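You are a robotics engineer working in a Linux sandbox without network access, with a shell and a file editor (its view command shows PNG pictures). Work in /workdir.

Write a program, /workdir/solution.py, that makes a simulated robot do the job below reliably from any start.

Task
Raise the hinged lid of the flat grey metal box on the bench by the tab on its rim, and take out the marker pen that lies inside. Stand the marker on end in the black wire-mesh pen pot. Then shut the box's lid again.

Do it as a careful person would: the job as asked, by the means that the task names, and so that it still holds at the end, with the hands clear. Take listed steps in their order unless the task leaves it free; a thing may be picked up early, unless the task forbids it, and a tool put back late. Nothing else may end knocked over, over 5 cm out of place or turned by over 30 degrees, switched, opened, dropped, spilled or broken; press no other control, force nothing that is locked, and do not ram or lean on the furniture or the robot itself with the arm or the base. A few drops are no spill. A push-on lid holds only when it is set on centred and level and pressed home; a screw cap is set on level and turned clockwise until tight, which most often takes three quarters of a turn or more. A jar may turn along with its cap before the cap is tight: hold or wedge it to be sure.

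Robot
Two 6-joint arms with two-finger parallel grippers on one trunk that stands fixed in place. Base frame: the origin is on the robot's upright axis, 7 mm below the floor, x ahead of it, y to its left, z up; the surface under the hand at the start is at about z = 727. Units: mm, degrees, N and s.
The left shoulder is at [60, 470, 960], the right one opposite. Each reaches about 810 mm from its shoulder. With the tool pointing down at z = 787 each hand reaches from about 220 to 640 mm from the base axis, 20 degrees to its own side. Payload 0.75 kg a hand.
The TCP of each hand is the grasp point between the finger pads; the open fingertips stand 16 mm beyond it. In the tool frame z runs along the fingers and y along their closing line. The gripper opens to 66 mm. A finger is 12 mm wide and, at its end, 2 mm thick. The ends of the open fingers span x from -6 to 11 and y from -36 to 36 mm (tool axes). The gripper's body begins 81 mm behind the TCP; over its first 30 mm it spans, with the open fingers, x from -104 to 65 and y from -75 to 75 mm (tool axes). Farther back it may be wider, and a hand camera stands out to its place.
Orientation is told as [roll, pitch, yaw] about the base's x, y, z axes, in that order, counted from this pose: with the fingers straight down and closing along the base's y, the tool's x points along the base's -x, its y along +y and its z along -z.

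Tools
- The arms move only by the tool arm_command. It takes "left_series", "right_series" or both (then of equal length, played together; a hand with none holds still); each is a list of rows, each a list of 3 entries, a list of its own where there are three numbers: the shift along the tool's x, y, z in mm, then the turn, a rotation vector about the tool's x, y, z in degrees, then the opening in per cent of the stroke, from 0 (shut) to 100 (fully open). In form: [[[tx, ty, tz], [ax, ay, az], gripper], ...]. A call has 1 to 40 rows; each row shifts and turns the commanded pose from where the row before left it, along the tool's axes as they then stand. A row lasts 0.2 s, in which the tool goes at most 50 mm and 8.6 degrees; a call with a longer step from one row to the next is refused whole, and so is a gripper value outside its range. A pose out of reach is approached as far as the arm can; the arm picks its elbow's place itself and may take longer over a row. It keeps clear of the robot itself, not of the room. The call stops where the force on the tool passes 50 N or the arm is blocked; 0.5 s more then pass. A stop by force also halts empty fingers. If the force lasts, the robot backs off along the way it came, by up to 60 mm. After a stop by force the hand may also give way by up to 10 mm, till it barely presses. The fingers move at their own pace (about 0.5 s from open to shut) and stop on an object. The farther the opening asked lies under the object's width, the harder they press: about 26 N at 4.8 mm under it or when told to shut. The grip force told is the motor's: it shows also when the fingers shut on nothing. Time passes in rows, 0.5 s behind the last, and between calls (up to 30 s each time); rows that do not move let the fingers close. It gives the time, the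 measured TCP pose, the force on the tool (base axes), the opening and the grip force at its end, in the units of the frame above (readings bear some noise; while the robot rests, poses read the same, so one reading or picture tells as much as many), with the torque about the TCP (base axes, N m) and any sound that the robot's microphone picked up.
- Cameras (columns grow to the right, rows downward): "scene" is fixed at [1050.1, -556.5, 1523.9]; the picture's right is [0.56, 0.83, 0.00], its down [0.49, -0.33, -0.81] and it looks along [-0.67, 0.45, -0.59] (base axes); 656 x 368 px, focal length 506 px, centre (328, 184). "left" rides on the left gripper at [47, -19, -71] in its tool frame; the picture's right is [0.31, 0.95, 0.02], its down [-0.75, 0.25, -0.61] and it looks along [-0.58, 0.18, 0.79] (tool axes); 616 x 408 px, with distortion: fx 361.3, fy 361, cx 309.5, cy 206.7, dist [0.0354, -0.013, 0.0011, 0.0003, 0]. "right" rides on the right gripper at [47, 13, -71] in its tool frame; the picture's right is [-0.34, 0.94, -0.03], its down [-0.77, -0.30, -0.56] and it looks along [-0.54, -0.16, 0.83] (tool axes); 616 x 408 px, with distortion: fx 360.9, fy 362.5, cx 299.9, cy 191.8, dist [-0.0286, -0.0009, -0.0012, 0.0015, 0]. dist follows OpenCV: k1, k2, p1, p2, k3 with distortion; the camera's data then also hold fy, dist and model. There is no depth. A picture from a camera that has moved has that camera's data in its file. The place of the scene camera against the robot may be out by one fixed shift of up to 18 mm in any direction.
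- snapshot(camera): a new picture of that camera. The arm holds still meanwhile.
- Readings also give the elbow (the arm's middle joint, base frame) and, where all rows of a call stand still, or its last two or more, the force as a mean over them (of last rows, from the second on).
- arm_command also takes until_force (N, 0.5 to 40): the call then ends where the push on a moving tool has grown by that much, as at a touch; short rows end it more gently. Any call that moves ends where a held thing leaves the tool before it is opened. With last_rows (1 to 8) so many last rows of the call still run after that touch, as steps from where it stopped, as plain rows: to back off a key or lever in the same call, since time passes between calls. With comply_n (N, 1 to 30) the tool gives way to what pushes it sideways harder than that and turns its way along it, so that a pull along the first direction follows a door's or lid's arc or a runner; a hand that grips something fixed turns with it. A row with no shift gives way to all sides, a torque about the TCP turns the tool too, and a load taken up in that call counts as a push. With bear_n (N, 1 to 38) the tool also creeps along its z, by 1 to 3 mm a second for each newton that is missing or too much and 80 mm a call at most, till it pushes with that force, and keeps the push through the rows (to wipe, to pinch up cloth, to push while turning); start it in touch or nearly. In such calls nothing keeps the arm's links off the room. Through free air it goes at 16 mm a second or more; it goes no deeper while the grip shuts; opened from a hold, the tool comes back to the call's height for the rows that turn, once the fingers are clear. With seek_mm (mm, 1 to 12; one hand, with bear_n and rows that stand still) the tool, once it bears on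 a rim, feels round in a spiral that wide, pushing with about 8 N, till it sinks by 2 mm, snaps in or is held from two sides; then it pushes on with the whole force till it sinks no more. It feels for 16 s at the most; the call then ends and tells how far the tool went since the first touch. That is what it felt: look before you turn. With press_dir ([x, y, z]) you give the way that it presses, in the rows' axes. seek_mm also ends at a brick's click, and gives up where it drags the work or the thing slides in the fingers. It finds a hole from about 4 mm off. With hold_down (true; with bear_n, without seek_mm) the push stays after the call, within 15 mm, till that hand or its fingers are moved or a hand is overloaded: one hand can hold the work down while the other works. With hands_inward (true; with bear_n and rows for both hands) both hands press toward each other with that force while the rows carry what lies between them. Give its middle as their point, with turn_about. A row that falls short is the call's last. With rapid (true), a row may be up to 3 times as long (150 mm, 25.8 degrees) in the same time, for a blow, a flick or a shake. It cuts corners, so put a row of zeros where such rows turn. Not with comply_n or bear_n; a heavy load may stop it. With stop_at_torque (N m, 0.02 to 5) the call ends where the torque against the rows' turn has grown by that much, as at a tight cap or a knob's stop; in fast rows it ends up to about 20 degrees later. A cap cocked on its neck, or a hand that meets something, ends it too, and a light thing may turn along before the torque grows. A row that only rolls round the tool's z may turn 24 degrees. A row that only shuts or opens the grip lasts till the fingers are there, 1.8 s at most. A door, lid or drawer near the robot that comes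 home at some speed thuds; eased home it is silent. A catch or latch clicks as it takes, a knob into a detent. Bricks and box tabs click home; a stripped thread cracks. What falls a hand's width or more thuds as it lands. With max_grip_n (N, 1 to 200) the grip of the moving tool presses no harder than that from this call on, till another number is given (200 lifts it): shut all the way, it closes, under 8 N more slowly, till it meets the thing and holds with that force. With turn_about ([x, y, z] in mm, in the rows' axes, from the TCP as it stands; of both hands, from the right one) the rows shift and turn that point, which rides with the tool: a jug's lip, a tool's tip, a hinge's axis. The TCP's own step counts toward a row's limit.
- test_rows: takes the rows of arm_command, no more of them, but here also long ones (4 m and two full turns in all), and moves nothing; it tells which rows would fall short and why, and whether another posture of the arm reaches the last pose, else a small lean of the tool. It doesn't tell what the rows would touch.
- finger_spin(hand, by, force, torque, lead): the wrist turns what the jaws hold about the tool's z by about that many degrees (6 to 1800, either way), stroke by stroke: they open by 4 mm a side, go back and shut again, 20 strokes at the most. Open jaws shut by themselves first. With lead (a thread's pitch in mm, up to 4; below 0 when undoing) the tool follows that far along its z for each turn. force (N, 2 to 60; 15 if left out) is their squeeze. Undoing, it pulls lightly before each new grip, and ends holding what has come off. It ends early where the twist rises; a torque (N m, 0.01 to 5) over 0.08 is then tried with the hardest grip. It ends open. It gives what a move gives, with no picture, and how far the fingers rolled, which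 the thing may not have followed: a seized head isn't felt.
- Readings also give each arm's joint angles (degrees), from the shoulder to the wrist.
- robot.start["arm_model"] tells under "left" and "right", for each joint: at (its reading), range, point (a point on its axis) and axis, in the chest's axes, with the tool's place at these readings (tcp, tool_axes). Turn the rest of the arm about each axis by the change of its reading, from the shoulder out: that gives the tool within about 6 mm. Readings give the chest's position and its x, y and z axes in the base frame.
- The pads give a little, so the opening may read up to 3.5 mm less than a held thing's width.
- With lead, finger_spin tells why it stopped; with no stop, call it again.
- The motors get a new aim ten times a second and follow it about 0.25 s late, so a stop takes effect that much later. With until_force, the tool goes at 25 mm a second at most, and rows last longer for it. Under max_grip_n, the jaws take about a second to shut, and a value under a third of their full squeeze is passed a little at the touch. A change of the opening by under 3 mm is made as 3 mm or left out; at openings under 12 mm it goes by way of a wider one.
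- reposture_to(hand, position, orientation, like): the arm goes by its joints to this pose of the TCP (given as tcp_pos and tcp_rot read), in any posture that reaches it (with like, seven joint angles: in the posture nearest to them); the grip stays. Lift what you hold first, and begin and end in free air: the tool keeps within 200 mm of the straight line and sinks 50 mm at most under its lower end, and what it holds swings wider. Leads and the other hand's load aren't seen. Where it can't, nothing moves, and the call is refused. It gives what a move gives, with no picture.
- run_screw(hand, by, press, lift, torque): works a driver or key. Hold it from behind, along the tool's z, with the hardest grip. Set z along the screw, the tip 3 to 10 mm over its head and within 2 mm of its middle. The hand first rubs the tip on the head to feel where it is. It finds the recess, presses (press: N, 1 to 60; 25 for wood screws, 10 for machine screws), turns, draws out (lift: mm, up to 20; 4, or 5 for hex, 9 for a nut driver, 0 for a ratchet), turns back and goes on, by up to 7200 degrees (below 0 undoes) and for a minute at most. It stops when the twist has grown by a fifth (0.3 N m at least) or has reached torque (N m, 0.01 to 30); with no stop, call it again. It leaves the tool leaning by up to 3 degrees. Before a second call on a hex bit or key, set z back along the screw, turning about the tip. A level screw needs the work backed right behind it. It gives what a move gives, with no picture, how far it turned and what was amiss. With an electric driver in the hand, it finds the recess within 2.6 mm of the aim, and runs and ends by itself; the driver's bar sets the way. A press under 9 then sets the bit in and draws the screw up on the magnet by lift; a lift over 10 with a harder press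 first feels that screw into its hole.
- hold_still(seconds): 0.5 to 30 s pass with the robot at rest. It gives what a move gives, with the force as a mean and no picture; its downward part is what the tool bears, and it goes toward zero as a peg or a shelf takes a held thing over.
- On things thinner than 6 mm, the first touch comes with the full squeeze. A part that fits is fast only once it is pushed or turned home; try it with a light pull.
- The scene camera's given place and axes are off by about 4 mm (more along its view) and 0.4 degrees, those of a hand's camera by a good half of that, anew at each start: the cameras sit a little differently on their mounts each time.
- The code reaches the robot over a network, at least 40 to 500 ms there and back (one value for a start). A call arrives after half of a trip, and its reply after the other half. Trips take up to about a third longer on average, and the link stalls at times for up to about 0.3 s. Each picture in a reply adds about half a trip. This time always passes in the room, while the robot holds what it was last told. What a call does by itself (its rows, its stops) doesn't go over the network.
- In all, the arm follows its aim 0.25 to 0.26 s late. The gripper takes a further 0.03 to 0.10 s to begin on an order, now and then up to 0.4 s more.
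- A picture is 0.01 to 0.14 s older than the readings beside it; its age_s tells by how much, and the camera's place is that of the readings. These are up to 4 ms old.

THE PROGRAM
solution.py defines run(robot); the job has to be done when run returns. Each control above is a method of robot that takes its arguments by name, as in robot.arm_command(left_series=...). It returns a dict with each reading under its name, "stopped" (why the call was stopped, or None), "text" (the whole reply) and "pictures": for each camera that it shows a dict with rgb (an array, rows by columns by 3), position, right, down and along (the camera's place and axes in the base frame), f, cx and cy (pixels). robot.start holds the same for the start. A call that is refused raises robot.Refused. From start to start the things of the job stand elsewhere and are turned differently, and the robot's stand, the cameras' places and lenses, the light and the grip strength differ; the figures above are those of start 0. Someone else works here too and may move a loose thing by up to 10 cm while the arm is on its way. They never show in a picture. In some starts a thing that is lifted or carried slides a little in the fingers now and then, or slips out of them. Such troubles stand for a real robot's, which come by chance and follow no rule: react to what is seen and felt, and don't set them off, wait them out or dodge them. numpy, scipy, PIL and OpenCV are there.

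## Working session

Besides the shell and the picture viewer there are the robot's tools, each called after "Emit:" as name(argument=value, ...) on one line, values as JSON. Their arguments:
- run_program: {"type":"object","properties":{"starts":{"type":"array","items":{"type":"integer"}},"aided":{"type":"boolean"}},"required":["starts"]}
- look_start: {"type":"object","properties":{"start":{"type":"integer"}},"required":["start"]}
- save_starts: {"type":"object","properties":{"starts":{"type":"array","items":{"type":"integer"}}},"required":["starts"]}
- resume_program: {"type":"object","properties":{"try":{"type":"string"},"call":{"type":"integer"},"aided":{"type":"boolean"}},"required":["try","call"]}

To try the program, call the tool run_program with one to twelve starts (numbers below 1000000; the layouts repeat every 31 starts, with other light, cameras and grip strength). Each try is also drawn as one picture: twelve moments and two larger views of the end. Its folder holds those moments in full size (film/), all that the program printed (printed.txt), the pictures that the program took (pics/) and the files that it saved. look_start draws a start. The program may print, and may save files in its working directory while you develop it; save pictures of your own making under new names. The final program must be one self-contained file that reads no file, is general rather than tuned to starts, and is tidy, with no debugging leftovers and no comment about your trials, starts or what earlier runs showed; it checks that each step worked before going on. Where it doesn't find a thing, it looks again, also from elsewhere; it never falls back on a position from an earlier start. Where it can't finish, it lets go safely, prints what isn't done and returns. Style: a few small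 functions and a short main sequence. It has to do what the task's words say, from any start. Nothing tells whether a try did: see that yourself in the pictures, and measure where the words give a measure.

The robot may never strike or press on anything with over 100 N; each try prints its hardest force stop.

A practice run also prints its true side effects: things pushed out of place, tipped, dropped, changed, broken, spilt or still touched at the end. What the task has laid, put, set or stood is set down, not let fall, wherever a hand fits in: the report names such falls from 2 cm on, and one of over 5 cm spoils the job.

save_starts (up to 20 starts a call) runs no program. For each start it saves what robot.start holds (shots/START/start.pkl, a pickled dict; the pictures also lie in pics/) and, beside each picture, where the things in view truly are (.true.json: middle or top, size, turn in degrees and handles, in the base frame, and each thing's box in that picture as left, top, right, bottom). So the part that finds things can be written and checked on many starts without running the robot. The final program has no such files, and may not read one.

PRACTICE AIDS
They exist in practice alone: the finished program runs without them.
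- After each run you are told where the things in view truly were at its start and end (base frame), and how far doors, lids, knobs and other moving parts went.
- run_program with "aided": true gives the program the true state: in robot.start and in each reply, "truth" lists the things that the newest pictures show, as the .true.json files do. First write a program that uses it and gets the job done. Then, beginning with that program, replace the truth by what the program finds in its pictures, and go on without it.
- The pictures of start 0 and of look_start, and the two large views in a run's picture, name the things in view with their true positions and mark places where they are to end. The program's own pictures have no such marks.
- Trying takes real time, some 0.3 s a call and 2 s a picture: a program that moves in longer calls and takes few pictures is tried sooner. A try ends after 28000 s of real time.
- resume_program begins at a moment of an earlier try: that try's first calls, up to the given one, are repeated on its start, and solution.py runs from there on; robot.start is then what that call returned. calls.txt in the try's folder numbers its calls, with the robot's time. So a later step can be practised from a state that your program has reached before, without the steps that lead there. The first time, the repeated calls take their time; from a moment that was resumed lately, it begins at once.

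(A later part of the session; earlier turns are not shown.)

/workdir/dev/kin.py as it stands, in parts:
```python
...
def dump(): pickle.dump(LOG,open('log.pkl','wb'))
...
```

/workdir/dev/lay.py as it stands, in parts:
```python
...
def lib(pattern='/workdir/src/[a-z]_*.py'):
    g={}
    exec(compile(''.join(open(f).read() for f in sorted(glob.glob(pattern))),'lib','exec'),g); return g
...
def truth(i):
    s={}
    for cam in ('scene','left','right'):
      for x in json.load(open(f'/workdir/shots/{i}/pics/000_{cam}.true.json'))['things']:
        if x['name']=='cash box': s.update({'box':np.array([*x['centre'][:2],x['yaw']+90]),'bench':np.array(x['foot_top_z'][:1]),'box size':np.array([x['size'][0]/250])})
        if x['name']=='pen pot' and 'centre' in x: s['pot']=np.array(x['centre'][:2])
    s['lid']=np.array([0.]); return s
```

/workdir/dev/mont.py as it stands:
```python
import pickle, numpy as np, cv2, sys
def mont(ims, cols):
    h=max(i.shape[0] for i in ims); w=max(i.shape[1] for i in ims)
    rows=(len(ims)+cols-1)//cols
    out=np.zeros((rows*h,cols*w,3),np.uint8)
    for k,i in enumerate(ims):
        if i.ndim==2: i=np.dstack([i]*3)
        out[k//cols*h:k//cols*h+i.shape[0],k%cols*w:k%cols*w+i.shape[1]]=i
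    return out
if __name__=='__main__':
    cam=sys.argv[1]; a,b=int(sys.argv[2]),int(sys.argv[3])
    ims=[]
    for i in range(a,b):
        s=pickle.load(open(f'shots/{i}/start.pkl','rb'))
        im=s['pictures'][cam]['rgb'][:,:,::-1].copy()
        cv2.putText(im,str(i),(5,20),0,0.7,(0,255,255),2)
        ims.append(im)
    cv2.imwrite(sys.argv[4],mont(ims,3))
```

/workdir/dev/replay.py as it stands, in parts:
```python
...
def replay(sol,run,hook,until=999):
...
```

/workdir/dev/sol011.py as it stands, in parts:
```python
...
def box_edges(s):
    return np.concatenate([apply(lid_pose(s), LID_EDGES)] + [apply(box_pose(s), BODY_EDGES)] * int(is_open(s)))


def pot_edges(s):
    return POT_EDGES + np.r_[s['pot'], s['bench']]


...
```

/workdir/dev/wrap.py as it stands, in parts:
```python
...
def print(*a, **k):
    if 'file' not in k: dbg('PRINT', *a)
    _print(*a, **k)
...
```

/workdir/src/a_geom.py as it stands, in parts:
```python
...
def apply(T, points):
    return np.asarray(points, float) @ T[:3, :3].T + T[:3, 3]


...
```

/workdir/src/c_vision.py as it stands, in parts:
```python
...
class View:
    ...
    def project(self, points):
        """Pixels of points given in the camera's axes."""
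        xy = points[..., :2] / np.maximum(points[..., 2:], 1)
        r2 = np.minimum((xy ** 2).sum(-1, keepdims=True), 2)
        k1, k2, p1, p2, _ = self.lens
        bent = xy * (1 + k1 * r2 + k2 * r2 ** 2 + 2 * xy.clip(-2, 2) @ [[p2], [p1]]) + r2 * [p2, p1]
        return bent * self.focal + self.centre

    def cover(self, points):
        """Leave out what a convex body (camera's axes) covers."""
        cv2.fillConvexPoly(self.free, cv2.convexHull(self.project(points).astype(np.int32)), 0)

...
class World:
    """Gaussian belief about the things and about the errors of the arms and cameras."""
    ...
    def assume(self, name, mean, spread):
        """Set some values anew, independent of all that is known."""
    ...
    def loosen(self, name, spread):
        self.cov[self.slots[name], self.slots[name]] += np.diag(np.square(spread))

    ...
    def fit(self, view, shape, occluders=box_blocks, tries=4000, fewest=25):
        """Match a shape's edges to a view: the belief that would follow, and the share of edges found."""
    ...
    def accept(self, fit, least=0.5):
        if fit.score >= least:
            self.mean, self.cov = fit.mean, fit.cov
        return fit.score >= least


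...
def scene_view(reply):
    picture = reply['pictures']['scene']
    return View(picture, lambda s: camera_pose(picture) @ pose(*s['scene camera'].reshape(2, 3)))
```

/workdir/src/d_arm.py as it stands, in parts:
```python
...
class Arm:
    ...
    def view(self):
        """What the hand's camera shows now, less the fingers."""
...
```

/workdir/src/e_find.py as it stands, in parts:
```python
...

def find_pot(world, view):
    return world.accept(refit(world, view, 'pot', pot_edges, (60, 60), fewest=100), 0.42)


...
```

```bash
cd /workdir && cp solution.py dev/sol012.py && ls runs | tail -12 && sh dev/brief.sh '012*' && cat dev/replay.py dev/fits.py dev/lay.py dev/brief.sh dev/show.sh dev/t16.py
```

```text
007_start0
007_start3
008_start0
008_start3
009_start0
009_start3
010_start1
011_start1
012_start2
012_start4
012_start5
012_start6
== 012_start2
B(-0,484,56) P[302,-258,762] b89 p55 b78 b67 b79 b71 <23 left thud> r4-8 b75 
   the lid did not come along
  b74 b72 b81 b73 r3-8 B(105,484,55) M[403,42,726],-80,0 b67 p40! p53 p37! p54 p41! p50 p50 #22S22 p54 #24S27 b61 #26L71 p08! b78 #29L51 M[302,-253,904],22,90 p39! p50 M[302,-253,904],21,90 p31! M[302,-253,904],20,90 p52 p39! M[302,-253,904],19,90 p52 p20! M[302,-253,904],18,90 p51 p36! p52 
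   the pen pot was not found
  M[406,43,729],-79,12 M[407,44,726],-79,18 p45 #41S16 p59 #43S27 b72 #45L72 p37! b78 #48L50 M[300,-254,907],18,89 p38! p52 p31! p52 p39! p52 p18! p52 p35! p53 
   the pen pot was not found
  M[409,46,733],-79,39 M[409,48,727],-79,36 p46 #60S17 p61 #62S27 b72 #64L71 p21! b79 #67L50 M[305,-257,900],75,89 p35! M[305,-257,900],74,89 p51 p29! p52 p37! p52 p32! p51 p33! p52 
   the pen pot was not found
  M[409,53,727],-78,37 
   stand the marker in the pot
 
== 012_start4
B(-0,478,90) b88 p62 P[399,-97,779] b77 b83 b79 b62 r4-7 B(105,478,90) M[389,90,743],-90,0 b69 p50 #11S16 p47 #13S29 b53 #15L83 p63 b56 #18L66 M[401,-92,929],87,78 p40! p57 p37! p58 M[401,-92,929],86,78 p45 #24H72 M[406,-87,811],88,81 M[404,-78,801],95,74 p44 #26S95 b71 b71 b81 r4-8 B(-0,478,90) b80
== 012_start5
B(-0,461,106) b79 p66 b68 P[338,-174,762] b85 b84 b62 r2-7 B(105,462,105) M[382,94,725],-82,0 b70 p46 #11S11 p53 #13S32 b71 #15L78 p63 b55 #18L50 B(105,457,104) M[338,-187,895],26,90 p45 #20H79 M[345,-179,789],-89,94 M[345,-175,784],146,90 p43 #22S76 b68 b78 b85 r5-7 B(-0,460,104) b84
== 012_start6
B(-0,479,-18) P[376,-206,766] b86 p67 b74 b79 b81 b62 r1-15 B(105,479,-18) M[399,-19,730],-89,0 b62 p54 #11S20 p60 #13S35 b66 #15L83 p68 b77 #18L50 B(105,478,-18) M[377,-211,913],99,88 p39! p62 M[377,-211,913],98,88 p42! p62 M[377,-211,913],97,88 p40! p62 p34! M[377,-211,913],96,88 p61 p31! M[377,-211,913],95,88 p62 
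   the pen pot was not found
  M[402,-17,731],-88,3 M[402,-16,730],-88,0 p54 #30S20 p62 #32S34 b67 #34L82 p69 b75 #37L50 <90 right row 7 (right hand): the held thing left the tool; the commanded pose i> 
   the marker is not in the fingers
  B(105,479,-17) M[407,-31,730],-85,0 p54 #39S22 p62 #41S37 b66 #43L82 p69 b72 #46L46 M[378,-201,912],84,79 p37! p61 p39! p60 p38! p61 p29! p60 p30! p61 
   the pen pot was not found
  M[409,-30,733],-84,32 
   stand the marker in the pot
 
from lay import *
import os
os.makedirs('/tmp/rp',exist_ok=True); os.environ['DEVOUT']='/tmp/rp'
class Stop(BaseException): pass
def replay(sol,run,hook,until=999):
    g={}; exec(open(sol).read(),g); ARMS={}; oi=g['Arm'].__init__
    def ni(s,r,w,side): oi(s,r,w,side); ARMS[side]=s
    g['Arm'].__init__=ni
    class Replay:
        Refused=KeyError
        def __init__(s): s.log=pickle.load(open(f'/workdir/runs/{run}/log.pkl','rb')); s.start=s.log[0][2]; s.n=0
        def __getattr__(s,name):
            def call(**kw):
                if s.n: hook(g,ARMS,s.n,*s.log[s.n])
                s.n+=1
                if s.n>until: raise Stop
                return s.log[s.n][2]
            return call
    try: g['run'](Replay())
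    except Stop: pass
    return g,ARMS
import sys,glob,cv2,numpy as np
sys.path.insert(0,'/workdir/dev')
from mont import mont
ds=sorted(glob.glob(f'/workdir/runs/{sys.argv[1]}' if sys.argv[1][0]!='/' else sys.argv[1]))
cols=int(sys.argv[3]) if len(sys.argv)>3 else 3
sc=float(sys.argv[4]) if len(sys.argv)>4 else 1
ims=[]
for d in ds:
    fs=sorted(glob.glob(d+'/fit*.jpg')); sel=sys.argv[2]
    fs=eval('fs['+sel+']') if ':' in sel else [fs[int(k)-(int(k)>0)] for k in sel.split(',') if abs(int(k))<=len(fs)]
    for f in fs:
        im=cv2.imread(f); im=cv2.resize(im,None,fx=sc,fy=sc,interpolation=cv2.INTER_AREA if sc<1 else cv2.INTER_CUBIC); cv2.putText(im,d.split('start')[-1]+' '+f[-7:-4],(5,15),0,0.5,(0,255,255),1); ims.append(im)
cv2.imwrite('/workdir/view/a.png',mont(ims,cols)); print(len(ims))
import sys,pickle,json,glob,time,numpy as np
np.set_printoptions(suppress=True,linewidth=220,precision=2)
def lib(pattern='/workdir/src/[a-z]_*.py'):
    g={}
    exec(compile(''.join(open(f).read() for f in sorted(glob.glob(pattern))),'lib','exec'),g); return g
class Rob:
    def __init__(s,i): s.start=pickle.load(open(f'/workdir/shots/{i}/start.pkl','rb'))
def truth(i):
    s={}
    for cam in ('scene','left','right'):
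      for x in json.load(open(f'/workdir/shots/{i}/pics/000_{cam}.true.json'))['things']:
        if x['name']=='cash box': s.update({'box':np.array([*x['centre'][:2],x['yaw']+90]),'bench':np.array(x['foot_top_z'][:1]),'box size':np.array([x['size'][0]/250])})
        if x['name']=='pen pot' and 'centre' in x: s['pot']=np.array(x['centre'][:2])
    s['lid']=np.array([0.]); return s
# one compact paragraph per run
for d in /workdir/runs/$1; do echo "== $(basename $d)"; python3 - $d <<'PY'
import sys,re
out=[]
for l in open(sys.argv[1]+'/dbg.txt'):
    l=l.strip().replace(', ',',').replace('.0,',',').replace('.0]',']'); w=l.split()
    if 'lambda' in l and 'REJ' not in l or not w: continue
    if len(w)>1 and w[1]=='FIT': out.append(w[3][0]+w[4][2:]+('!' if w[5]=='REJ' else ''))
    elif len(w)>1 and w[1]=='MARK': out.append('#'+w[2]+w[3][0].upper()+w[4][2:])
    elif w[0]=='SWING': r=list(map(int,w[1:17])); out.append(f'r{min(r)}-{max(r)}')
    elif 'NOTE' in l: out.append(f'<{w[0]} {w[2]} '+l.split('NOTE')[1][3:].replace('stopped in row','row').replace('heard: ','').replace("'] None",'')[:70]+'>')
    elif w[0]=='PRINT': out.append('\n  '+l.split(':')[-1]+'\n ')
    elif l.startswith('T marker'): out.append('M'+','.join(l[14:].split(',')[:5]))
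    elif l.startswith('T pen'): out.append('P'+w[-1])
    elif l.startswith('T cash'): out.append('B'+w[-1][:-6].replace('[','')+')')
    elif w[0]=='Traceback': out.append('CRASH')
print(*out)
PY
done
# compact log: show.sh run
cat /workdir/runs/$1/dbg.txt | sed 's/, /,/g; s/ q \[[^]]*\]//; s/\.0\b//g' | cut -c1-${2:-150} | awk '(!/ left / || /NOTE/) && !/lambda/'
from lay import *
globals().update(lib())
from copy import deepcopy
for i in range(40):
    r=Rob(i); w=World(); t=truth(i)
    w.assume('scene camera', 0, [10] * 3 + [0.5] * 3)
    w.assume('bench', 722, [12]); w.assume('box size', 1, [0.06]); w.assume('lid', 0, [0.01]); w.assume('box', (410, 0, 0), [80, 130, 15]); w.assume('pot',(330,-220),[80,130])
    v=scene_view(r.start['pictures']['scene'])
    f=w.fit(v, shut_box, tries=20000); w.accept(f,.4)
    g=w.fit(v,pot); s=w.state(g.mean)
    v.spread={}; v.cover(apply(inv(v.camera(s)),pot(s)[:,0])); h=w.fit(v,pot)
    print(i,'%.2f %.2f'%(f.score,g.score),(s['pot']-t['pot']-(s['box']-t['box'])[:2]).round(),'false %.2f'%h.score,end=' | ' if i%3<2 else '\n')
```

```bash
cd /workdir && grep -E "FIT .* pot" runs/012_start2/dbg.txt | head -24 | cut -c1-100 && python3 dev/fits.py '012_start2' 15,21,23,30,32,36 3
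```

```text
3 FIT 4 pot 0.55 ok (0.55/29 0.55/29) [325.2, -225.6]
76 FIT 15 pot 0.40 REJ (0.40/10 0.43/13) [297.3, -246.9]
77 FIT 16 pot 0.53 ok (0.53/27 0.54/28) [304.5, -238.6]
79 FIT 17 pot 0.37 REJ (0.37/14 0.39/17) [300.6, -242.3]
80 FIT 18 pot 0.54 ok (0.54/28 0.55/29) [304.9, -237.9]
82 FIT 19 pot 0.41 REJ (0.41/10 0.46/17) [297.6, -244.0]
83 FIT 20 pot 0.50 ok (0.50/24 0.51/25) [305.2, -237.5]
85 FIT 21 pot 0.50 ok (0.50/23 0.54/28) [300.0, -242.0]
87 FIT 23 pot 0.54 ok (0.54/28 0.55/29) [292.7, -248.1]
91 FIT 27 pot 0.08 REJ (0.08/-25 0.21/-11) [297.5, -254.1]
100 FIT 30 pot 0.39 REJ (0.39/10 0.41/13) [295.3, -254.7]
101 FIT 31 pot 0.50 ok (0.50/23 0.52/25) [296.6, -253.1]
103 FIT 32 pot 0.31 REJ (0.31/1 0.34/5) [294.9, -253.9]
104 FIT 33 pot 0.52 ok (0.52/25 0.52/25) [296.7, -252.5]
106 FIT 34 pot 0.39 REJ (0.39/10 0.42/14) [294.9, -252.7]
107 FIT 35 pot 0.52 ok (0.52/26 0.52/26) [296.7, -252.1]
109 FIT 36 pot 0.20 REJ (0.20/-3 0.30/8) [295.2, -254.1]
110 FIT 37 pot 0.51 ok (0.51/25 0.51/25) [296.7, -251.7]
112 FIT 38 pot 0.36 REJ (0.36/6 0.39/11) [295.9, -253.2]
113 FIT 39 pot 0.52 ok (0.52/26 0.52/26) [296.6, -251.5]
130 FIT 40 pot 0.45 ok (0.45/16 0.46/17) [296.5, -253.1]
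132 FIT 42 pot 0.59 ok (0.59/34 0.59/34) [294.6, -254.0]
136 FIT 46 pot 0.37 REJ (0.06/-28 0.37/8) [179.9, -248.4]
147 FIT 49 pot 0.38 REJ (0.38/9 0.41/13) [292.4, -254.8]
6
```

View /workdir/view/a.png

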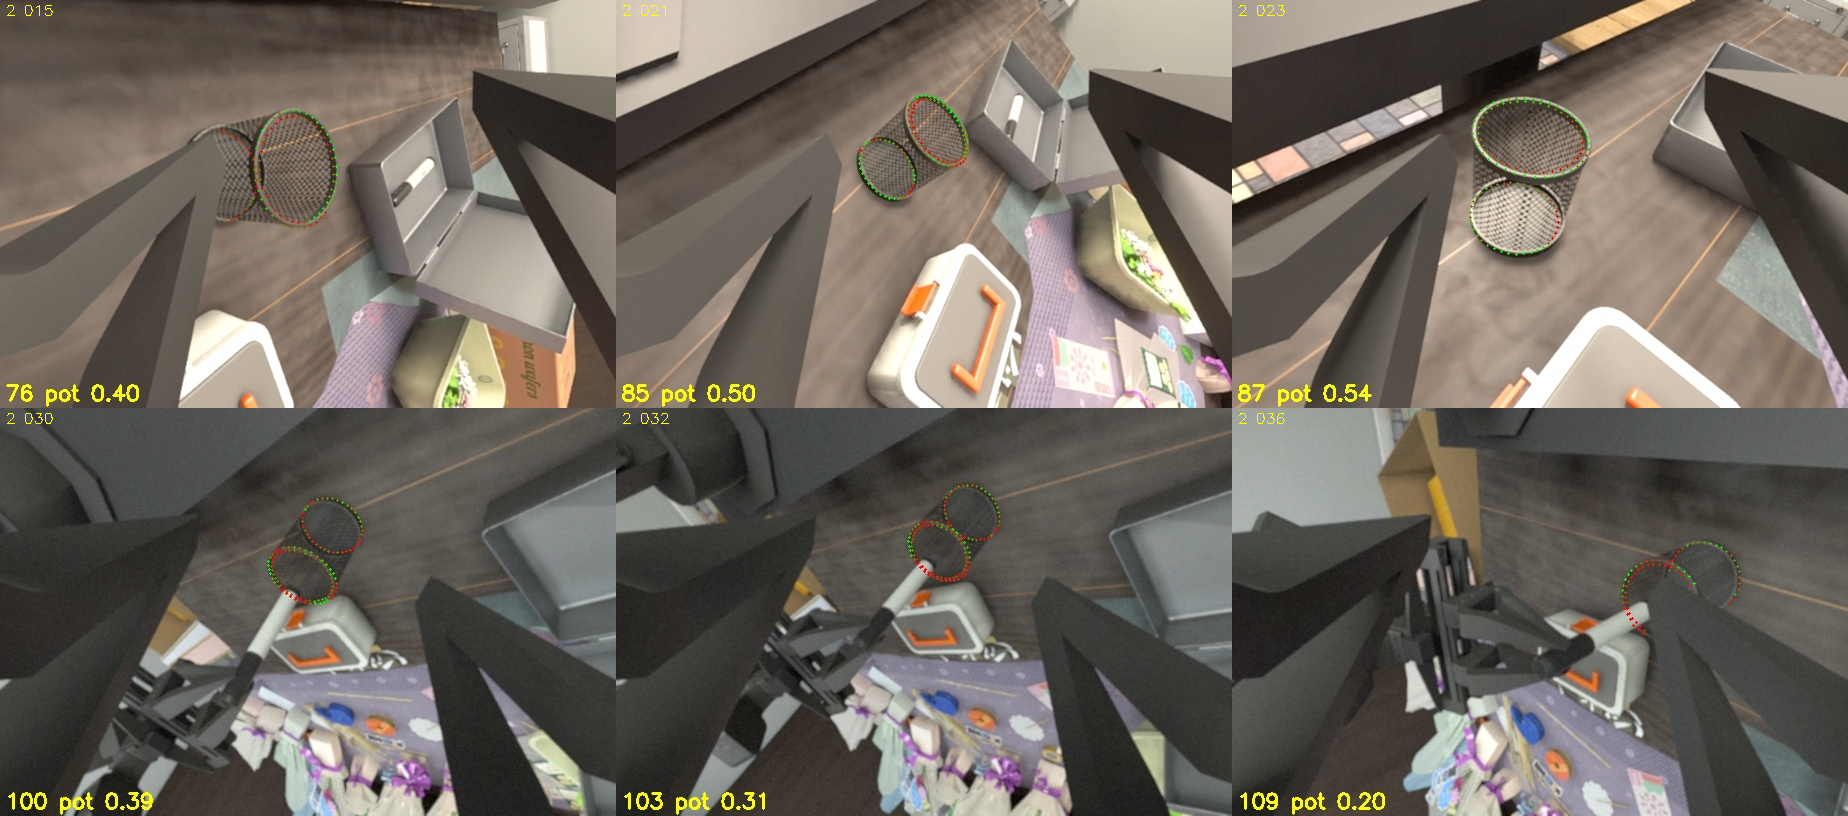

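```bash
cd /workdir/dev && cat > t19.py <<'EOF'
# collect pot views
from replay import *
import sys
from copy import deepcopy
run=sys.argv[1]; out=[]
state={}
def hook(g,ARMS,n,name,kw,r):
    if 'done' in state: return
    state['done']=1
    old=g['find_pot']
    def fp(world,view):
        t=deepcopy(world); t.loosen('pot',(1,1)); f=t.fit(view,g['pot_edges'],fewest=100); s=t.state(f.mean)
        out.append(dict(rgb=view.rgb,focal=view.focal,centre=view.centre,lens=view.lens,free=view.free,cam=view.camera(s),s=s,score=f.score,run=run))
        return old(world,view)
    g['find_pot']=fp
replay('sol012.py',run,hook)
pickle.dump(out,open(f'/tmp/pots_{run}.pkl','wb')); print(run,len(out),[round(o['score'],2) for o in out])
EOF
time (for r in 2 4; do python3 t19.py 012_start$r 2>&1 | tail -1; done & for r in 6 5; do python3 t19.py 012_start$r 2>&1 | tail -1; done; wait)
```

```text
012_start6 30 [np.float64(0.67), np.float64(0.54), np.float64(0.6), np.float64(0.68), np.float64(0.38), np.float64(0.62), np.float64(0.42), np.float64(0.62), np.float64(0.4), np.float64(0.62), np.float64(0.34), np.float64(0.61), np.float64(0.31), np.float64(0.62), np.float64(0.54), np.float64(0.62), np.float64(0.69), np.float64(0.54), np.float64(0.63), np.float64(0.69), np.float64(0.37), np.float64(0.61), np.float64(0.39), np.float64(0.61), np.float64(0.38), np.float64(0.61), np.float64(0.29), np.float64(0.6), np.float64(0.3), np.float64(0.61)]
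012_start2 46 [np.float64(0.55), np.float64(0.4), np.float64(0.53), np.float64(0.37), np.float64(0.54), np.float64(0.42), np.float64(0.51), np.float64(0.49), np.float64(0.54), np.float64(0.08), np.float64(0.39), np.float64(0.5), np.float64(0.32), np.float64(0.51), np.float64(0.39), np.float64(0.52), np.float64(0.2), np.float64(0.51), np.float64(0.36), np.float64(0.52), np.float64(0.45), np.float64(0.6), np.float64(0.06), np.float64(0.38), np.float64(0.51), np.float64(0.31), np.float64(0.53), np.float64(0.39), np.float64(0.53), np.float64(0.18), np.float64(0.52), np.float64(0.35), np.float64(0.53), np.float64(0.46), np.float64(0.61), np.float64(0.05), np.float64(0.35), np.float64(0.51), np.float64(0.3), np.float64(0.52), np.float64(0.38), np.float64(0.52), np.float64(0.18), np.float64(0.51), np.float64(0.33), np.float64(0.52)]
012_start5 6 [np.float64(0.66), np.float64(0.47), np.float64(0.53), np.float64(0.64), np.float64(0.46), np.float64(0.43)]
012_start4 10 [np.float64(0.62), np.float64(0.5), np.float64(0.47), np.float64(0.62), np.float64(0.4), np.float64(0.57), np.float64(0.37), np.float64(0.58), np.float64(0.45), np.float64(0.44)]
real	5m19.311s
user	9m49.380s
sys	0m19.942s
```

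```bash
cd /workdir/dev && ls -la /tmp/pots_* && cat > pots.py <<'EOF'
from lay import *
import cv2
def load():
    P={r:pickle.load(open(f'/tmp/pots_012_start{r}.pkl','rb')) for r in (2,4,5,6)}
    sel={2:[0,1,3,7,8,10,11,12,14],4:[0,1,2,4,5,6,8,9],5:[0,1,2,4,5],6:[0,1,2,4,5,6,8,10]}
    return [P[r][k] for r in sel for k in sel[r]]
def mkview(g,o):
    pic=dict(rgb=o['rgb'],f=o['focal'][0],fy=o['focal'][1],cx=o['centre'][0],cy=o['centre'][1],dist=o['lens'])
    v=g['View'](pic,lambda s:o['cam']@g['pose'](*s['wobble'].reshape(2,3))@g['pose'](*s['cam'].reshape(2,3))); v.free=o['free']; return v
EOF
cat > t20.py <<'EOF'
from pots import *
from mont import mont
g=lib(); globals().update(g)
ims=[]
for k,o in enumerate(load()):
    v=mkview(g,o); c=apply(inv(o['cam']),np.r_[o['s']['pot'],o['s']['bench']+50]); p=v.project(c); r=int(80*o['focal'][0]/c[2])
    im=cv2.getRectSubPix(np.ascontiguousarray(o['rgb'][:,:,::-1]),(2*r,2*r),tuple(map(float,p))); im=cv2.resize(im,(230,230),interpolation=cv2.INTER_CUBIC)
    im=(255*(im/255.)**.7).astype(np.uint8); cv2.putText(im,'%d %.2f'%(k,o['score']),(3,15),0,.5,(0,255,255),1); ims.append(im)
cv2.imwrite('/workdir/view/a.png',mont(ims,8))
EOF
python3 t20.py
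```

```text
-rw-r--r-- 1 agent agent 45432841 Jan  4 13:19 /tmp/pots_012_start2.pkl
-rw-r--r-- 1 agent agent  9908077 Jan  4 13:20 /tmp/pots_012_start4.pkl
-rw-r--r-- 1 agent agent  5960881 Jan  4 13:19 /tmp/pots_012_start5.pkl
-rw-r--r-- 1 agent agent 29644057 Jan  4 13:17 /tmp/pots_012_start6.pkl
```

View /workdir/view/a.png

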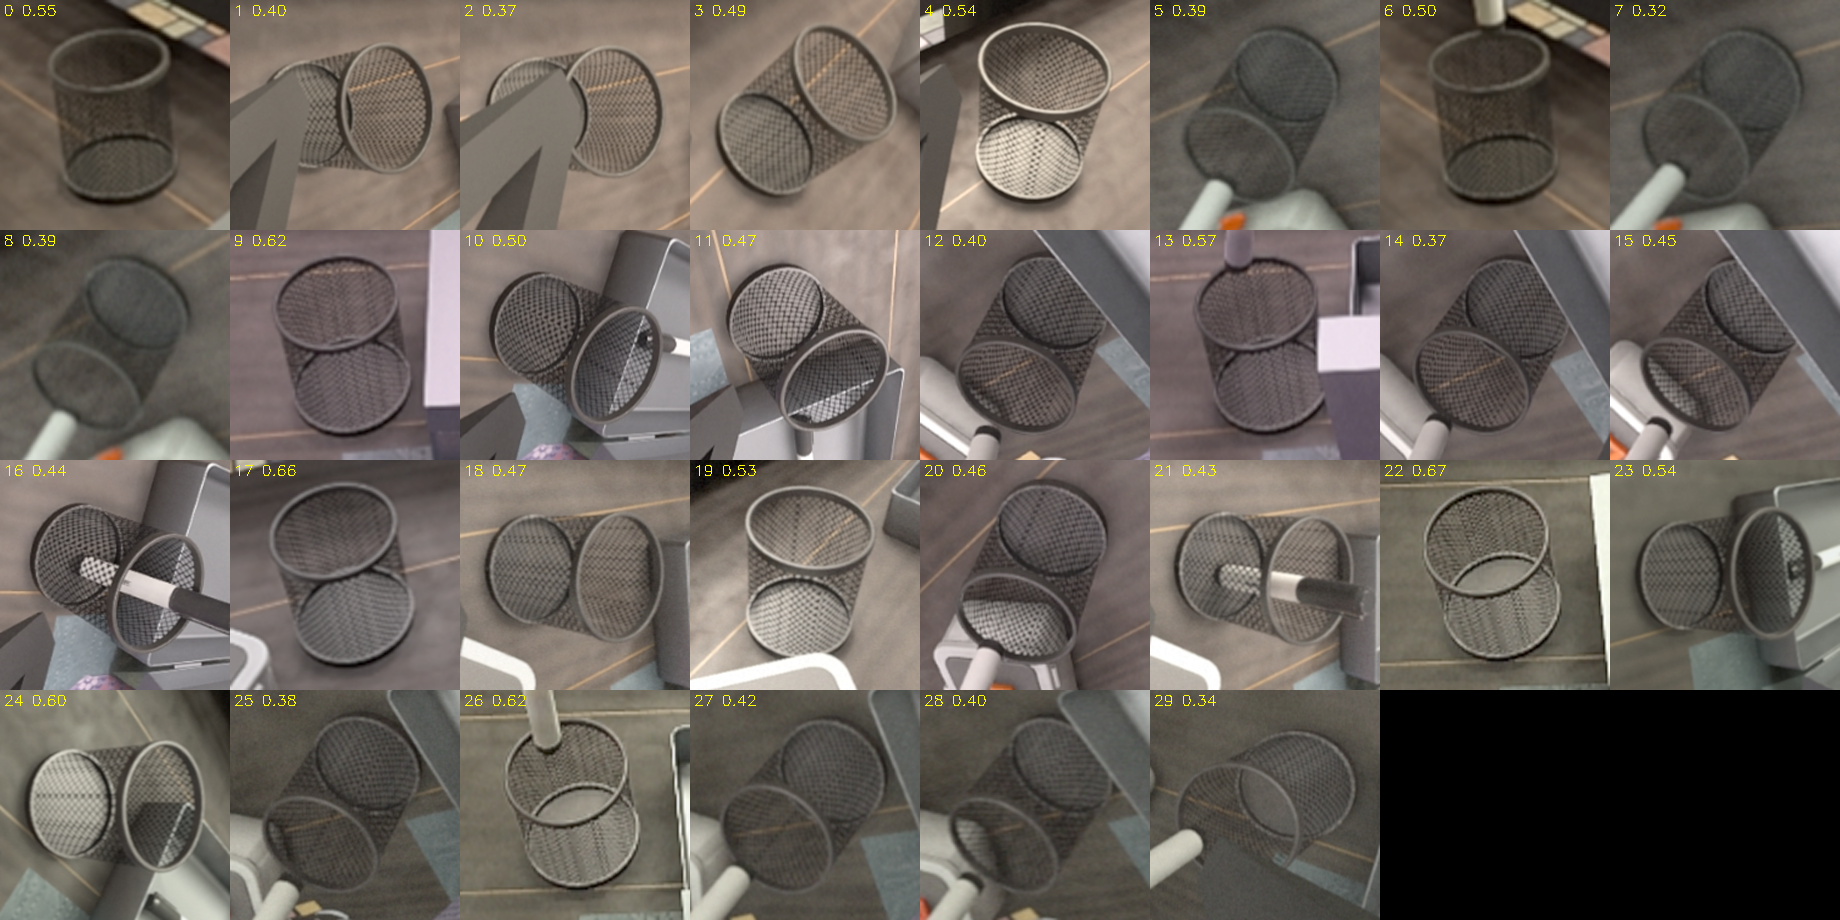

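```bash
cd /workdir/dev && cat > t21.py <<'EOF'
from pots import *
import os
cv2.setNumThreads(1)
g=lib(); globals().update(g)
def world(o,shift=(0,0),spread=1):
    w=World(); s=o['s']; w.assume('wobble',0,[1]*6); w.assume('cam',0,[2]*3+[.5]*3)
    for k in ('bench','box','box size','lid'): w.assume(k,s[k],[1e-3]*len(s[k]))
    w.assume('pot',s['pot']+shift,[spread]*2); return w
def variant(v,name):
    if name=='old': return
    xx,xy,yy=cv2.split(cv2.GaussianBlur(v.slopes,(0,0),0.8)); A=np.arange(12)*2*np.pi/12
    if name=='floor':
        level=cv2.GaussianBlur(np.sqrt(xx+yy),(0,0),5)*.8+0.001
        v.edges=[(((yy-xx)*np.cos(a)-2*xy*np.sin(a)-.6*(xx+yy))/(1.6*level**2)).clip(0,1).astype(np.float32) for a in A]
    if name=='dir':
        v.edges=[(((yy-xx)*np.cos(a)-2*xy*np.sin(a)-.6*(xx+yy))/(.4*(xx+yy+0.005**2))).clip(0,1).astype(np.float32) for a in A]
    if name=='cap':
        level=cv2.GaussianBlur(np.minimum(np.sqrt(xx+yy),.02),(0,0),5)+0.002
        v.edges=[(((yy-xx)*np.cos(a)-2*xy*np.sin(a)-.6*(xx+yy))/(1.6*level**2)).clip(0,1).astype(np.float32) for a in A]
name=sys.argv[1]; R=[]
for k,o in enumerate(load()):
    v=mkview(g,o); v.free=v.free.copy(); variant(v,name)
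    t=world(o).fit(v,pot_edges,tries=500,fewest=100).score
    fn=[world(o,d).fit(v,pot_edges,tries=500,fewest=100).score for d in ((30,0),(0,-30),(-50,50),(-60,-70))]
    v.spread={}; v.cover(apply(inv(o['cam']),pot_edges(o['s'])[:,0]))
    ff=world(o,spread=60).fit(v,pot_edges,fewest=100).score
    R.append((t,max(fn),ff))
R=np.array(R)*100; print(name); [print(*['%2.0f'%x for x in r]) for r in R.T]
EOF
export OMP_NUM_THREADS=1 OPENBLAS_NUM_THREADS=1; time ( (python3 t21.py old; python3 t21.py floor) > /tmp/o1 & (python3 t21.py dir;  python3 t21.py cap) > /tmp/o2; wait); cat /tmp/o1 /tmp/o2
```

```text
old
56 43 39 53 62 41 52 34 41 63 51 50 41 57 37 46 45 66 48 55 47 43 67 55 62 41 62 43 42 37
52 19 15 46 31 24 49 22 31 61 19 17 27 46 24 33 12 65 23 21 26 19 65 25 27 21 59 28 34 13
23  4  4  4  8 19 22 19 17  5 21 26 26 21 18 23  6 16 23  5 22 12 11 23 20 14 18 12 15 14
floor
74 57 50 69 78 61 71 53 60 77 73 70 57 72 55 64 65 80 68 71 68 61 79 79 81 62 74 65 64 50
71 31 25 65 44 41 67 39 50 73 41 36 39 62 36 49 32 78 41 37 43 37 79 47 43 39 70 46 53 27
31 24 23 21  9 27 31 29 24 23 22 33 17 28 17 21 22 23 30 27 32 28 23 11 29 28 26 20 23 27
dir
82 73 56 78 85 72 79 67 70 81 83 80 70 76 68 74 75 82 80 84 78 73 80 88 89 75 74 72 76 58
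80 51 36 72 60 59 75 51 65 75 53 49 50 65 46 57 49 79 55 50 56 50 77 58 57 53 70 54 68 34
39 30 30 31 33 27 31 29 34 32 40 30 29 32 28 38 36 30 35 33 30 38 25 29 31 30 34 36 31 33
cap
93 83 64 90 94 82 92 76 80 95 93 92 83 90 82 87 87 94 92 94 93 83 91 98 98 88 86 85 90 65
91 59 42 83 72 68 89 59 73 90 64 61 61 80 61 70 59 91 66 64 76 60 88 69 66 66 82 67 82 40
44 30 29 34 32 47 42 44 43 36 43 41 29 41 25 50 39 42 37 42 53 38 40 35 40 45 49 49 41 39
real	2m15.734s
user	4m25.211s
sys	0m3.719s
```

```bash
cd /workdir/dev && cat > t22.py <<'EOF'
from pots import *
cv2.setNumThreads(1)
g=lib(); globals().update(g)
exec(open('t21.py').read().split('def variant')[1].split("name=sys.argv")[0].join(['def variant','']))
name=sys.argv[1]; R=[]
for i in range(0,40):
    r=Rob(i); w=World(); t=truth(i); w.assume('wobble',0,[1]*6)
    w.assume('scene camera', 0, [10] * 3 + [0.5] * 3)
    w.assume('bench', 722, [12]); w.assume('box size', 1, [0.06]); w.assume('lid', 0, [0.01]); w.assume('box', (410, 0, 0), [80, 130, 15]); w.assume('pot',(330,-220),[80,130])
    w0=deepcopy(w); v=scene_view(r.start); variant(v,name)
    f=w.fit(v, box_edges, tries=15000,fewest=60); w.accept(f,.4)
    p=w.fit(v,pot_edges,fewest=100); s=w.state(p.mean)
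    v.spread={}; v.cover(apply(inv(v.camera(s)),pot_edges(s)[:,0])); h=w.fit(v,pot_edges,fewest=100)
    v.spread={}; v.cover(apply(inv(v.camera(s)),box_edges(s)[:,0])); hb=w0.fit(v,box_edges,tries=15000,fewest=60)
    R.append((f.score,hb.score,norm((s['box']-t['box'])[:2])/100,p.score,h.score,norm(s['pot']-t['pot']-(s['box']-t['box'])[:2])/100))
R=np.minimum(np.array(R)*100,99); print(name); [print(n,*['%2.0f'%x for x in r]) for n,r in zip(('box ','fals','err ','pot ','fals','err '),R.T)]
EOF
export OMP_NUM_THREADS=1 OPENBLAS_NUM_THREADS=1; time ( (python3 t22.py old; python3 t22.py floor) > /tmp/o1 & (python3 t22.py dir;  python3 t22.py cap) > /tmp/o2; wait); cat /tmp/o1 /tmp/o2
```

```text
old
box  77 88 88 89 88 79 86 87 87 90 99 70 78 64 91 78 81 80 86 80 78 78 90 82 75 99 60 90 91 87 83 94 62 76 88 81 85 80 54 77
fals 29 12 34 35 47 46 40 48 48 45 49 34 33 33 43 44 43 49 50 52 33 45 22 35 43 36 36 41 40 43 41 39 25 42 36 41 39 47 34 39
err   9  5 17 11 16 12 12 13  6 17  7 15 19 14 10  6 15 21  8  8 18  8  9 10 11 25 14  2 13  5 16  6  4 19 11  5 15 18 22  1
pot  70 65 55 60 61 65 66 56 70 36 29 55 40 53 63 63 69 65 37 74 62 63 64 61 64 62 57 64 55 57 52 54 59 66 61 65 60 61 55 66
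fals 24  3 29 20 12 24  4 35 17 27 21 24 36 17 25 15 27 15 27 18 25  2 26 16 22 23 17 27 18 17 19 24 18 24 20 23 29  1 44 15
err   5  4 10  7  3  5  3  3  2  6  2  4 99  3  5  6  3  4  4  1  3  4  7  7  6  5  1 14  6  1  2  4  2  6  3  2  4  1  5  3
floor
box  79 90 46 91 89 81 88 88 88 91 99 82 80 75 94 80 85 82 34 83 80 80 93 45 81 99 69 50 93 89 85 96 72 79 89 84 87 86 64 81
fals 42 52 90 45 62 63 55 56 51 56 52 43 54 48 56 56 50 63 30 70 51 64 46 86 63 49 43 48 38 45 49 47 40 60 45 52 45 54 45 52
err   9  4 99 11 16 12 12 13  7 18  9 14 22  7 17  6 14 21 63  8 19  8 10 99  8 27 10 95 13  4 16  7  5 20 12  4 15 17 22  0
pot  87 82 74 76 76 80 79 71 82 54 41 73 63 71 78 75 83 82 47 88 76 82 79 75 78 83 76 76 74 77 68 72 72 79 74 80 76 81 73 81
fals 25 27 34 29 27 33 24 42 26 35 27 30 26 23 33 21 36 24 35 23 28 31 35 22 29 24 25 40 30 27 26 34 23 23 30 29 34 26 48 27
err   6  4 99  7  3  5  3  3  2  6  2  4 12  3  3  6  4  5 59  2  3  4  8 99 10  7  2 99  6  1  2  3  2  6  4  2  5  1  5  3
dir
box  84 87 56 91 90 86 86 93 61 93 98 83 80 82 92 86 90 84 53 87 88 86 91 56 89 99 79 55 44 89 61 92 83 82 88 88 59 81 75 59
fals 54 57 90 47 71 69 60 64 56 60 53 54 43 55 61 70 59 43 45 77 56 76 59 63 45 53 49 56 68 58 81 55 52 79 53 59 84 59 48 44
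err   9  5 99 11 15 12 12 13 12 17 11 14 22 13 18  7 16 21 99  8 19  7 10 99  9 26  9 99 99  3 30  6  7 12 11  5 99 22 21 12
pot  81 85 80 74 81 81 79 73 82 65 48 77 65 72 78 77 83 86 50 86 76 84 80 76 78 86 80 75 77 83 68 73 74 84 75 81 78 86 73 83
fals 34 33 42 35 36 33 24 37 32 39 31 37 35 35 37 30 35 30 36 27 27 34 45 28 29 33 30 37 27 33 30 38 30 29 35 26 34 32 28 31
err   5  4 99  7  3  5  3  2  9  6  7  4 12  3  3  6  5  4 99  2  3  4  8 99 12  6  2 99 99  2 17  4  2  6  3  2 99  2  5 14
cap
box  88 90 55 93 91 88 90 92 58 94 99 91 84 85 96 95 94 86 47 88 92 88 94 69 93 99 82 62 46 91 58 97 84 83 91 90 91 91 78 91
fals 60 58 58 53 72 73 51 63 79 65 61 62 53 54 69 62 62 61 48 76 60 75 57 64 74 56 49 97 71 62 51 57 41 77 55 71 58 63 53 63
err  10  4 99 14 16 12 12 13 12 17  8 13 23 11 16 16 15 21 99  7 19  8  9 99 15 23 13 99 99  2 30  6  5  6 12  6 14 18 21  0
pot  96 97 92 89 95 94 90 87 93 81 62 92 82 89 92 88 93 97 63 96 90 97 93 91 90 96 91 88 90 96 84 88 89 92 89 94 92 98 87 96
fals 38 37 48 48 46 46 35 55 47 54 41 39 47 40 47 39 58 30 52 29 50 41 54 36 41 43 42 40 45 40 56 58 37 54 52 47 48 40 43 46
err   6  4 99  3  3  5  3  3  9  5  4  3 13  6  3 12  5  5 99  1  3  4  8 99 12  4  1 99 99  4 17  3  2 10  4  2  4  1  5  3
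real	3m4.374s
user	5m41.160s
sys	0m19.280s
```

```bash
cd /workdir && sed -n 1,75p runs/012_start2/dbg.txt | sed 's/, /,/g; s/\.0\b//g' | cut -c1-130 | grep -v lambda | awk 'NR>6' && python3 dev/fits.py '012_start2' 7,8,12,13 2 1.3
```

```text
4 12.7 left 9 p [302.5,147.5,1047.5] q [44,5,88,19,83,20] F [-9,10,-3] w 66.1 0.1
5 FIT 5 box 0.78 ok (0.78/46 0.79/47 0.46/25 0.47/26) [726.6] [407.9,51.8,9.5] [0.939] [-0]
6 18.6 left 9 p [286,134,946] q [55,3,110,4,52,3] F [10,-12,1] w 66.1 0
7 FIT 6 box 0.67 ok (0.67/46 0.69/49 0.35/5 0.37/8) [725.4] [398.8,51.5,9.6] [0.943] [-0.1]
8 26.4 left 17 p [282.1,45,853.9] q [73,22,126,50,-34,38] F [3,-2,6] w 50.1 0
9 FIT 7 box 0.79 ok [722.8] [397.2,51.2,9.7] [0.945] [-0.1]
10 29.5 left 6 p [285.4,37.5,783.3] q [72,35,123,39,-39,50] F [-4,7,8] w 50.1 0
11 FIT 8 box 0.71 ok [721.5] [396.4,51.2,9.7] [0.946] [-0.1]
12 32.1 left 4 p [302.2,39.8,781.2] q [69,36,122,36,-38,49] F [-5,9,6] w 50.1 0
13 33.1 left 2 p [300.5,43,777.8] q [69,36,122,37,-38,49] F [3,-5,0] w 50.1 0
14 34.2 left 2 p [300.3,41.4,779.5] q [70,36,122,38,-38,48] F [0,6,-2] w 50.1 0
15 36 left 4 p [300.3,47,805.3] q [71,34,125,40,-46,59] F [4,-9,-14] w 41.2 0.9
16 37.2 left 3 p [302.7,50.7,825.8] q [72,32,126,44,-48,65] F [3,-7,-10] w 31.4 0.7
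17 38.4 left 3 p [309.5,53.7,846.2] q [71,28,126,48,-45,69] F [1,-5,-13] w 26.6 0.1
18 39.9 left 4 p [318.7,54.1,867.7] q [70,23,125,51,-39,72] F [-2,1,-12] w 22.7 0.2
19 41 left 3 p [329.8,57,885.5] q [67,19,124,53,-31,73] F [-2,0,-12] w 22.7 0.4
20 42.5 left 4 p [343.7,60.6,902.3] q [62,16,123,54,-22,75] F [-2,-1,-10] w 19.9 0.5
21 44.1 left 4 p [360.2,64.3,916.6] q [58,13,120,56,-13,75] F [-3,-3,-6] w 19.9 0
22 45.5 left 4 p [378.4,68.2,928.5] q [52,12,117,58,-3,76] F [-3,-4,-5] w 19.9 0.4
23 46.9 left 4 p [399.1,72.6,940] q [47,13,113,59,7,77] F [-10,7,4] w 16.8 0 NOTE ['heard: thud'] None
24 48.3 left 4 p [419.1,76.6,945.3] q [42,14,108,60,17,79] F [-12,6,2] w 16.8 0
25 49.7 left 4 p [440.4,80.9,950.8] q [38,17,103,61,26,81] F [-11,6,1] w 16.8 0.1
26 51.1 left 4 p [461.5,85.4,951.9] q [33,21,98,64,35,83] F [-12,7,1] w 16.8 0
27 52.5 left 4 p [483.2,89.3,950.5] q [30,26,90,62,43,89] F [-14,8,-1] w 16.8 0
28 54 left 4 p [505.2,93.1,947.6] q [27,31,82,59,51,97] F [-17,7,0] w 16.8 0
29 56.4 left 9 p [525.7,96.5,942.9] q [25,37,72,58,59,104] F [-18,7,-1] w 16.8 0
30 57.4 left 2 p [524.6,96,940.9] q [25,37,73,59,58,103] F [8,-2,4] w 16.8 0
31 58.8 left 3 p [524.5,96,940.7] q [25,37,73,59,58,103] F [-8,4,0] w 26.9 0.2
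32 60.4 left 5 p [529.2,97.8,957.6] q [24,37,70,57,61,106] F [5,-3,-6] w 26.9 0.1
33 61.9 left 4 p [530.4,99,994] q [24,35,66,55,64,111] F [-1,0,-7] w 26.9 0.1
SWING 4 4 4 6 7 7 7 7 8 6 7 6 5 5 6 4 21 56
34 67.5 left 25 p [311.2,153.9,1035.8] q [46,0,96,12,72,10] F [11,-11,2] w 65.8 0
35 FIT 9 box 0.75 ok (0.75/48 0.76/49 0.25/-7 0.28/-4) [721.7] [398,50.7,10] [0.947] [0]
PRINT trying to open the box: the lid did not come along
36 72.8 left 3 p [310.8,154,1035.5] q [46,0,96,12,72,10] F [11,-11,3] w 65.8 0.1
37 74.8 left 7 p [312,165.9,1069.7] q [45,-2,92,12,78,10] F [1,-1,-8] w 65.8 0
38 77.1 left 8 p [310.4,166.6,1161.7] q [45,1,71,12,96,14] F [-11,9,-12] w 65.8 0
39 79.5 left 9 p [351.7,391.2,1151.9] q [15,-20,95,1,88,13] F [11,-3,10] w 65.8 0
40 80.7 right 3 p [341.3,-398.7,1148.4] q [14,-21,96,1,90,14] F [11,3,8] w 66.1 0
41 82.8 right 7 p [332.5,-405.2,1181.9] q [12,-21,88,1,97,14] F [-8,-1,-12] w 66.1 0
42 85.2 right 8 p [332.4,-406.1,1271.8] q [11,-11,59,3,116,14] F [-10,-1,-18] w 66.1 0.1
43 87.6 right 9 p [345.8,-395.6,1144.4] q [14,-20,95,1,90,15] F [12,2,10] w 66.1 0.2
44 90.2 left 10 p [285.1,126.7,1043.4] q [48,5,89,18,80,20] F [-6,9,-2] w 65.8 0
45 FIT 10 box 0.74 ok (0.74/51 0.74/51 0.21/-14 0.24/-8) [721.6] [397.2,50.6,10] [0.948] [-0]
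46 95.9 left 9 p [282.1,131.8,941.5] q [56,3,111,2,50,4] F [9,-12,0] w 65.8 0
47 FIT 11 box 0.72 ok (0.72/53 0.72/53 0.26/-7 0.38/9) [721.2] [396.6,50.2,10] [0.948] [-0]
48 103.6 left 17 p [281.2,38.2,849.6] q [73,23,124,55,-32,32] F [2,-1,5] w 49.8 0
49 FIT 12 box 0.81 ok [721.4] [396.6,50,10] [0.949] [-0]
50 106.6 left 6 p [287.1,36.1,781.8] q [72,36,122,40,-38,48] F [-3,8,8] w 49.8 0
51 FIT 13 box 0.73 ok [721] [396.7,49.8,10] [0.949] [-0.1]
52 109.3 left 4 p [302.1,38.4,780.9] q [69,36,122,37,-38,49] F [-5,9,6] w 49.8 0.2
53 111.2 left 4 p [301.1,46.4,804.1] q [72,34,124,41,-45,57] F [6,-10,-13] w 41.2 0.2
54 112.4 left 3 p [302.5,49.6,825.5] q [72,32,125,45,-47,65] F [5,-9,-13] w 31.4 0.4
55 113.8 left 4 p [311,52.3,846.1] q [72,28,125,48,-45,69] F [-1,3,-12] w 26.6 0.7
56 115 left 3 p [319,54,866.4] q [70,23,125,51,-39,71] F [-1,0,-12] w 23.8 0.6
57 116.4 left 4 p [329.9,56.6,884.1] q [67,19,124,54,-31,72] F [-1,0,-12] w 21 0.7
58 117.9 left 4 p [344.1,59.6,901.5] q [63,16,122,56,-23,74] F [-2,-1,-9] w 21 0.2
59 119.3 left 4 p [360.7,63.6,915.6] q [58,14,120,58,-13,73] F [-3,-2,-9] w 21 0
60 120.7 left 4 p [379.4,67.4,929.1] q [53,12,117,56,-3,77] F [-3,-4,-5] w 17.9 0.2
61 122.1 left 4 p [398.3,71.2,939.2] q [47,13,113,61,7,75] F [-11,7,4] w 17.9 0.6
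62 123.6 left 4 p [419.1,76,944.3] q [42,15,108,59,17,80] F [-12,8,2] w 17.9 0.1
63 125 left 4 p [440.7,80.4,950.5] q [38,17,103,63,26,80] F [-12,7,2] w 17.9 0.2
64 126.4 left 4 p [461.7,84.9,951.3] q [33,21,98,65,34,82] F [-13,6,0] w 17.9 0
65 127.8 left 4 p [484,89.9,951.5] q [30,26,90,61,43,90] F [-15,8,0] w 17.9 0.1
66 129.2 left 4 p [505.1,93.2,948.2] q [27,31,82,59,50,97] F [-15,8,0] w 17.9 0
67 131.6 left 9 p [526.2,96.7,941.2] q [25,37,72,58,58,104] F [-18,8,0] w 17.9 0.1
68 132.6 left 2 p [526.9,95.7,942.3] q [25,37,72,58,58,104] F [6,-1,2] w 17.9 0.4
4
```

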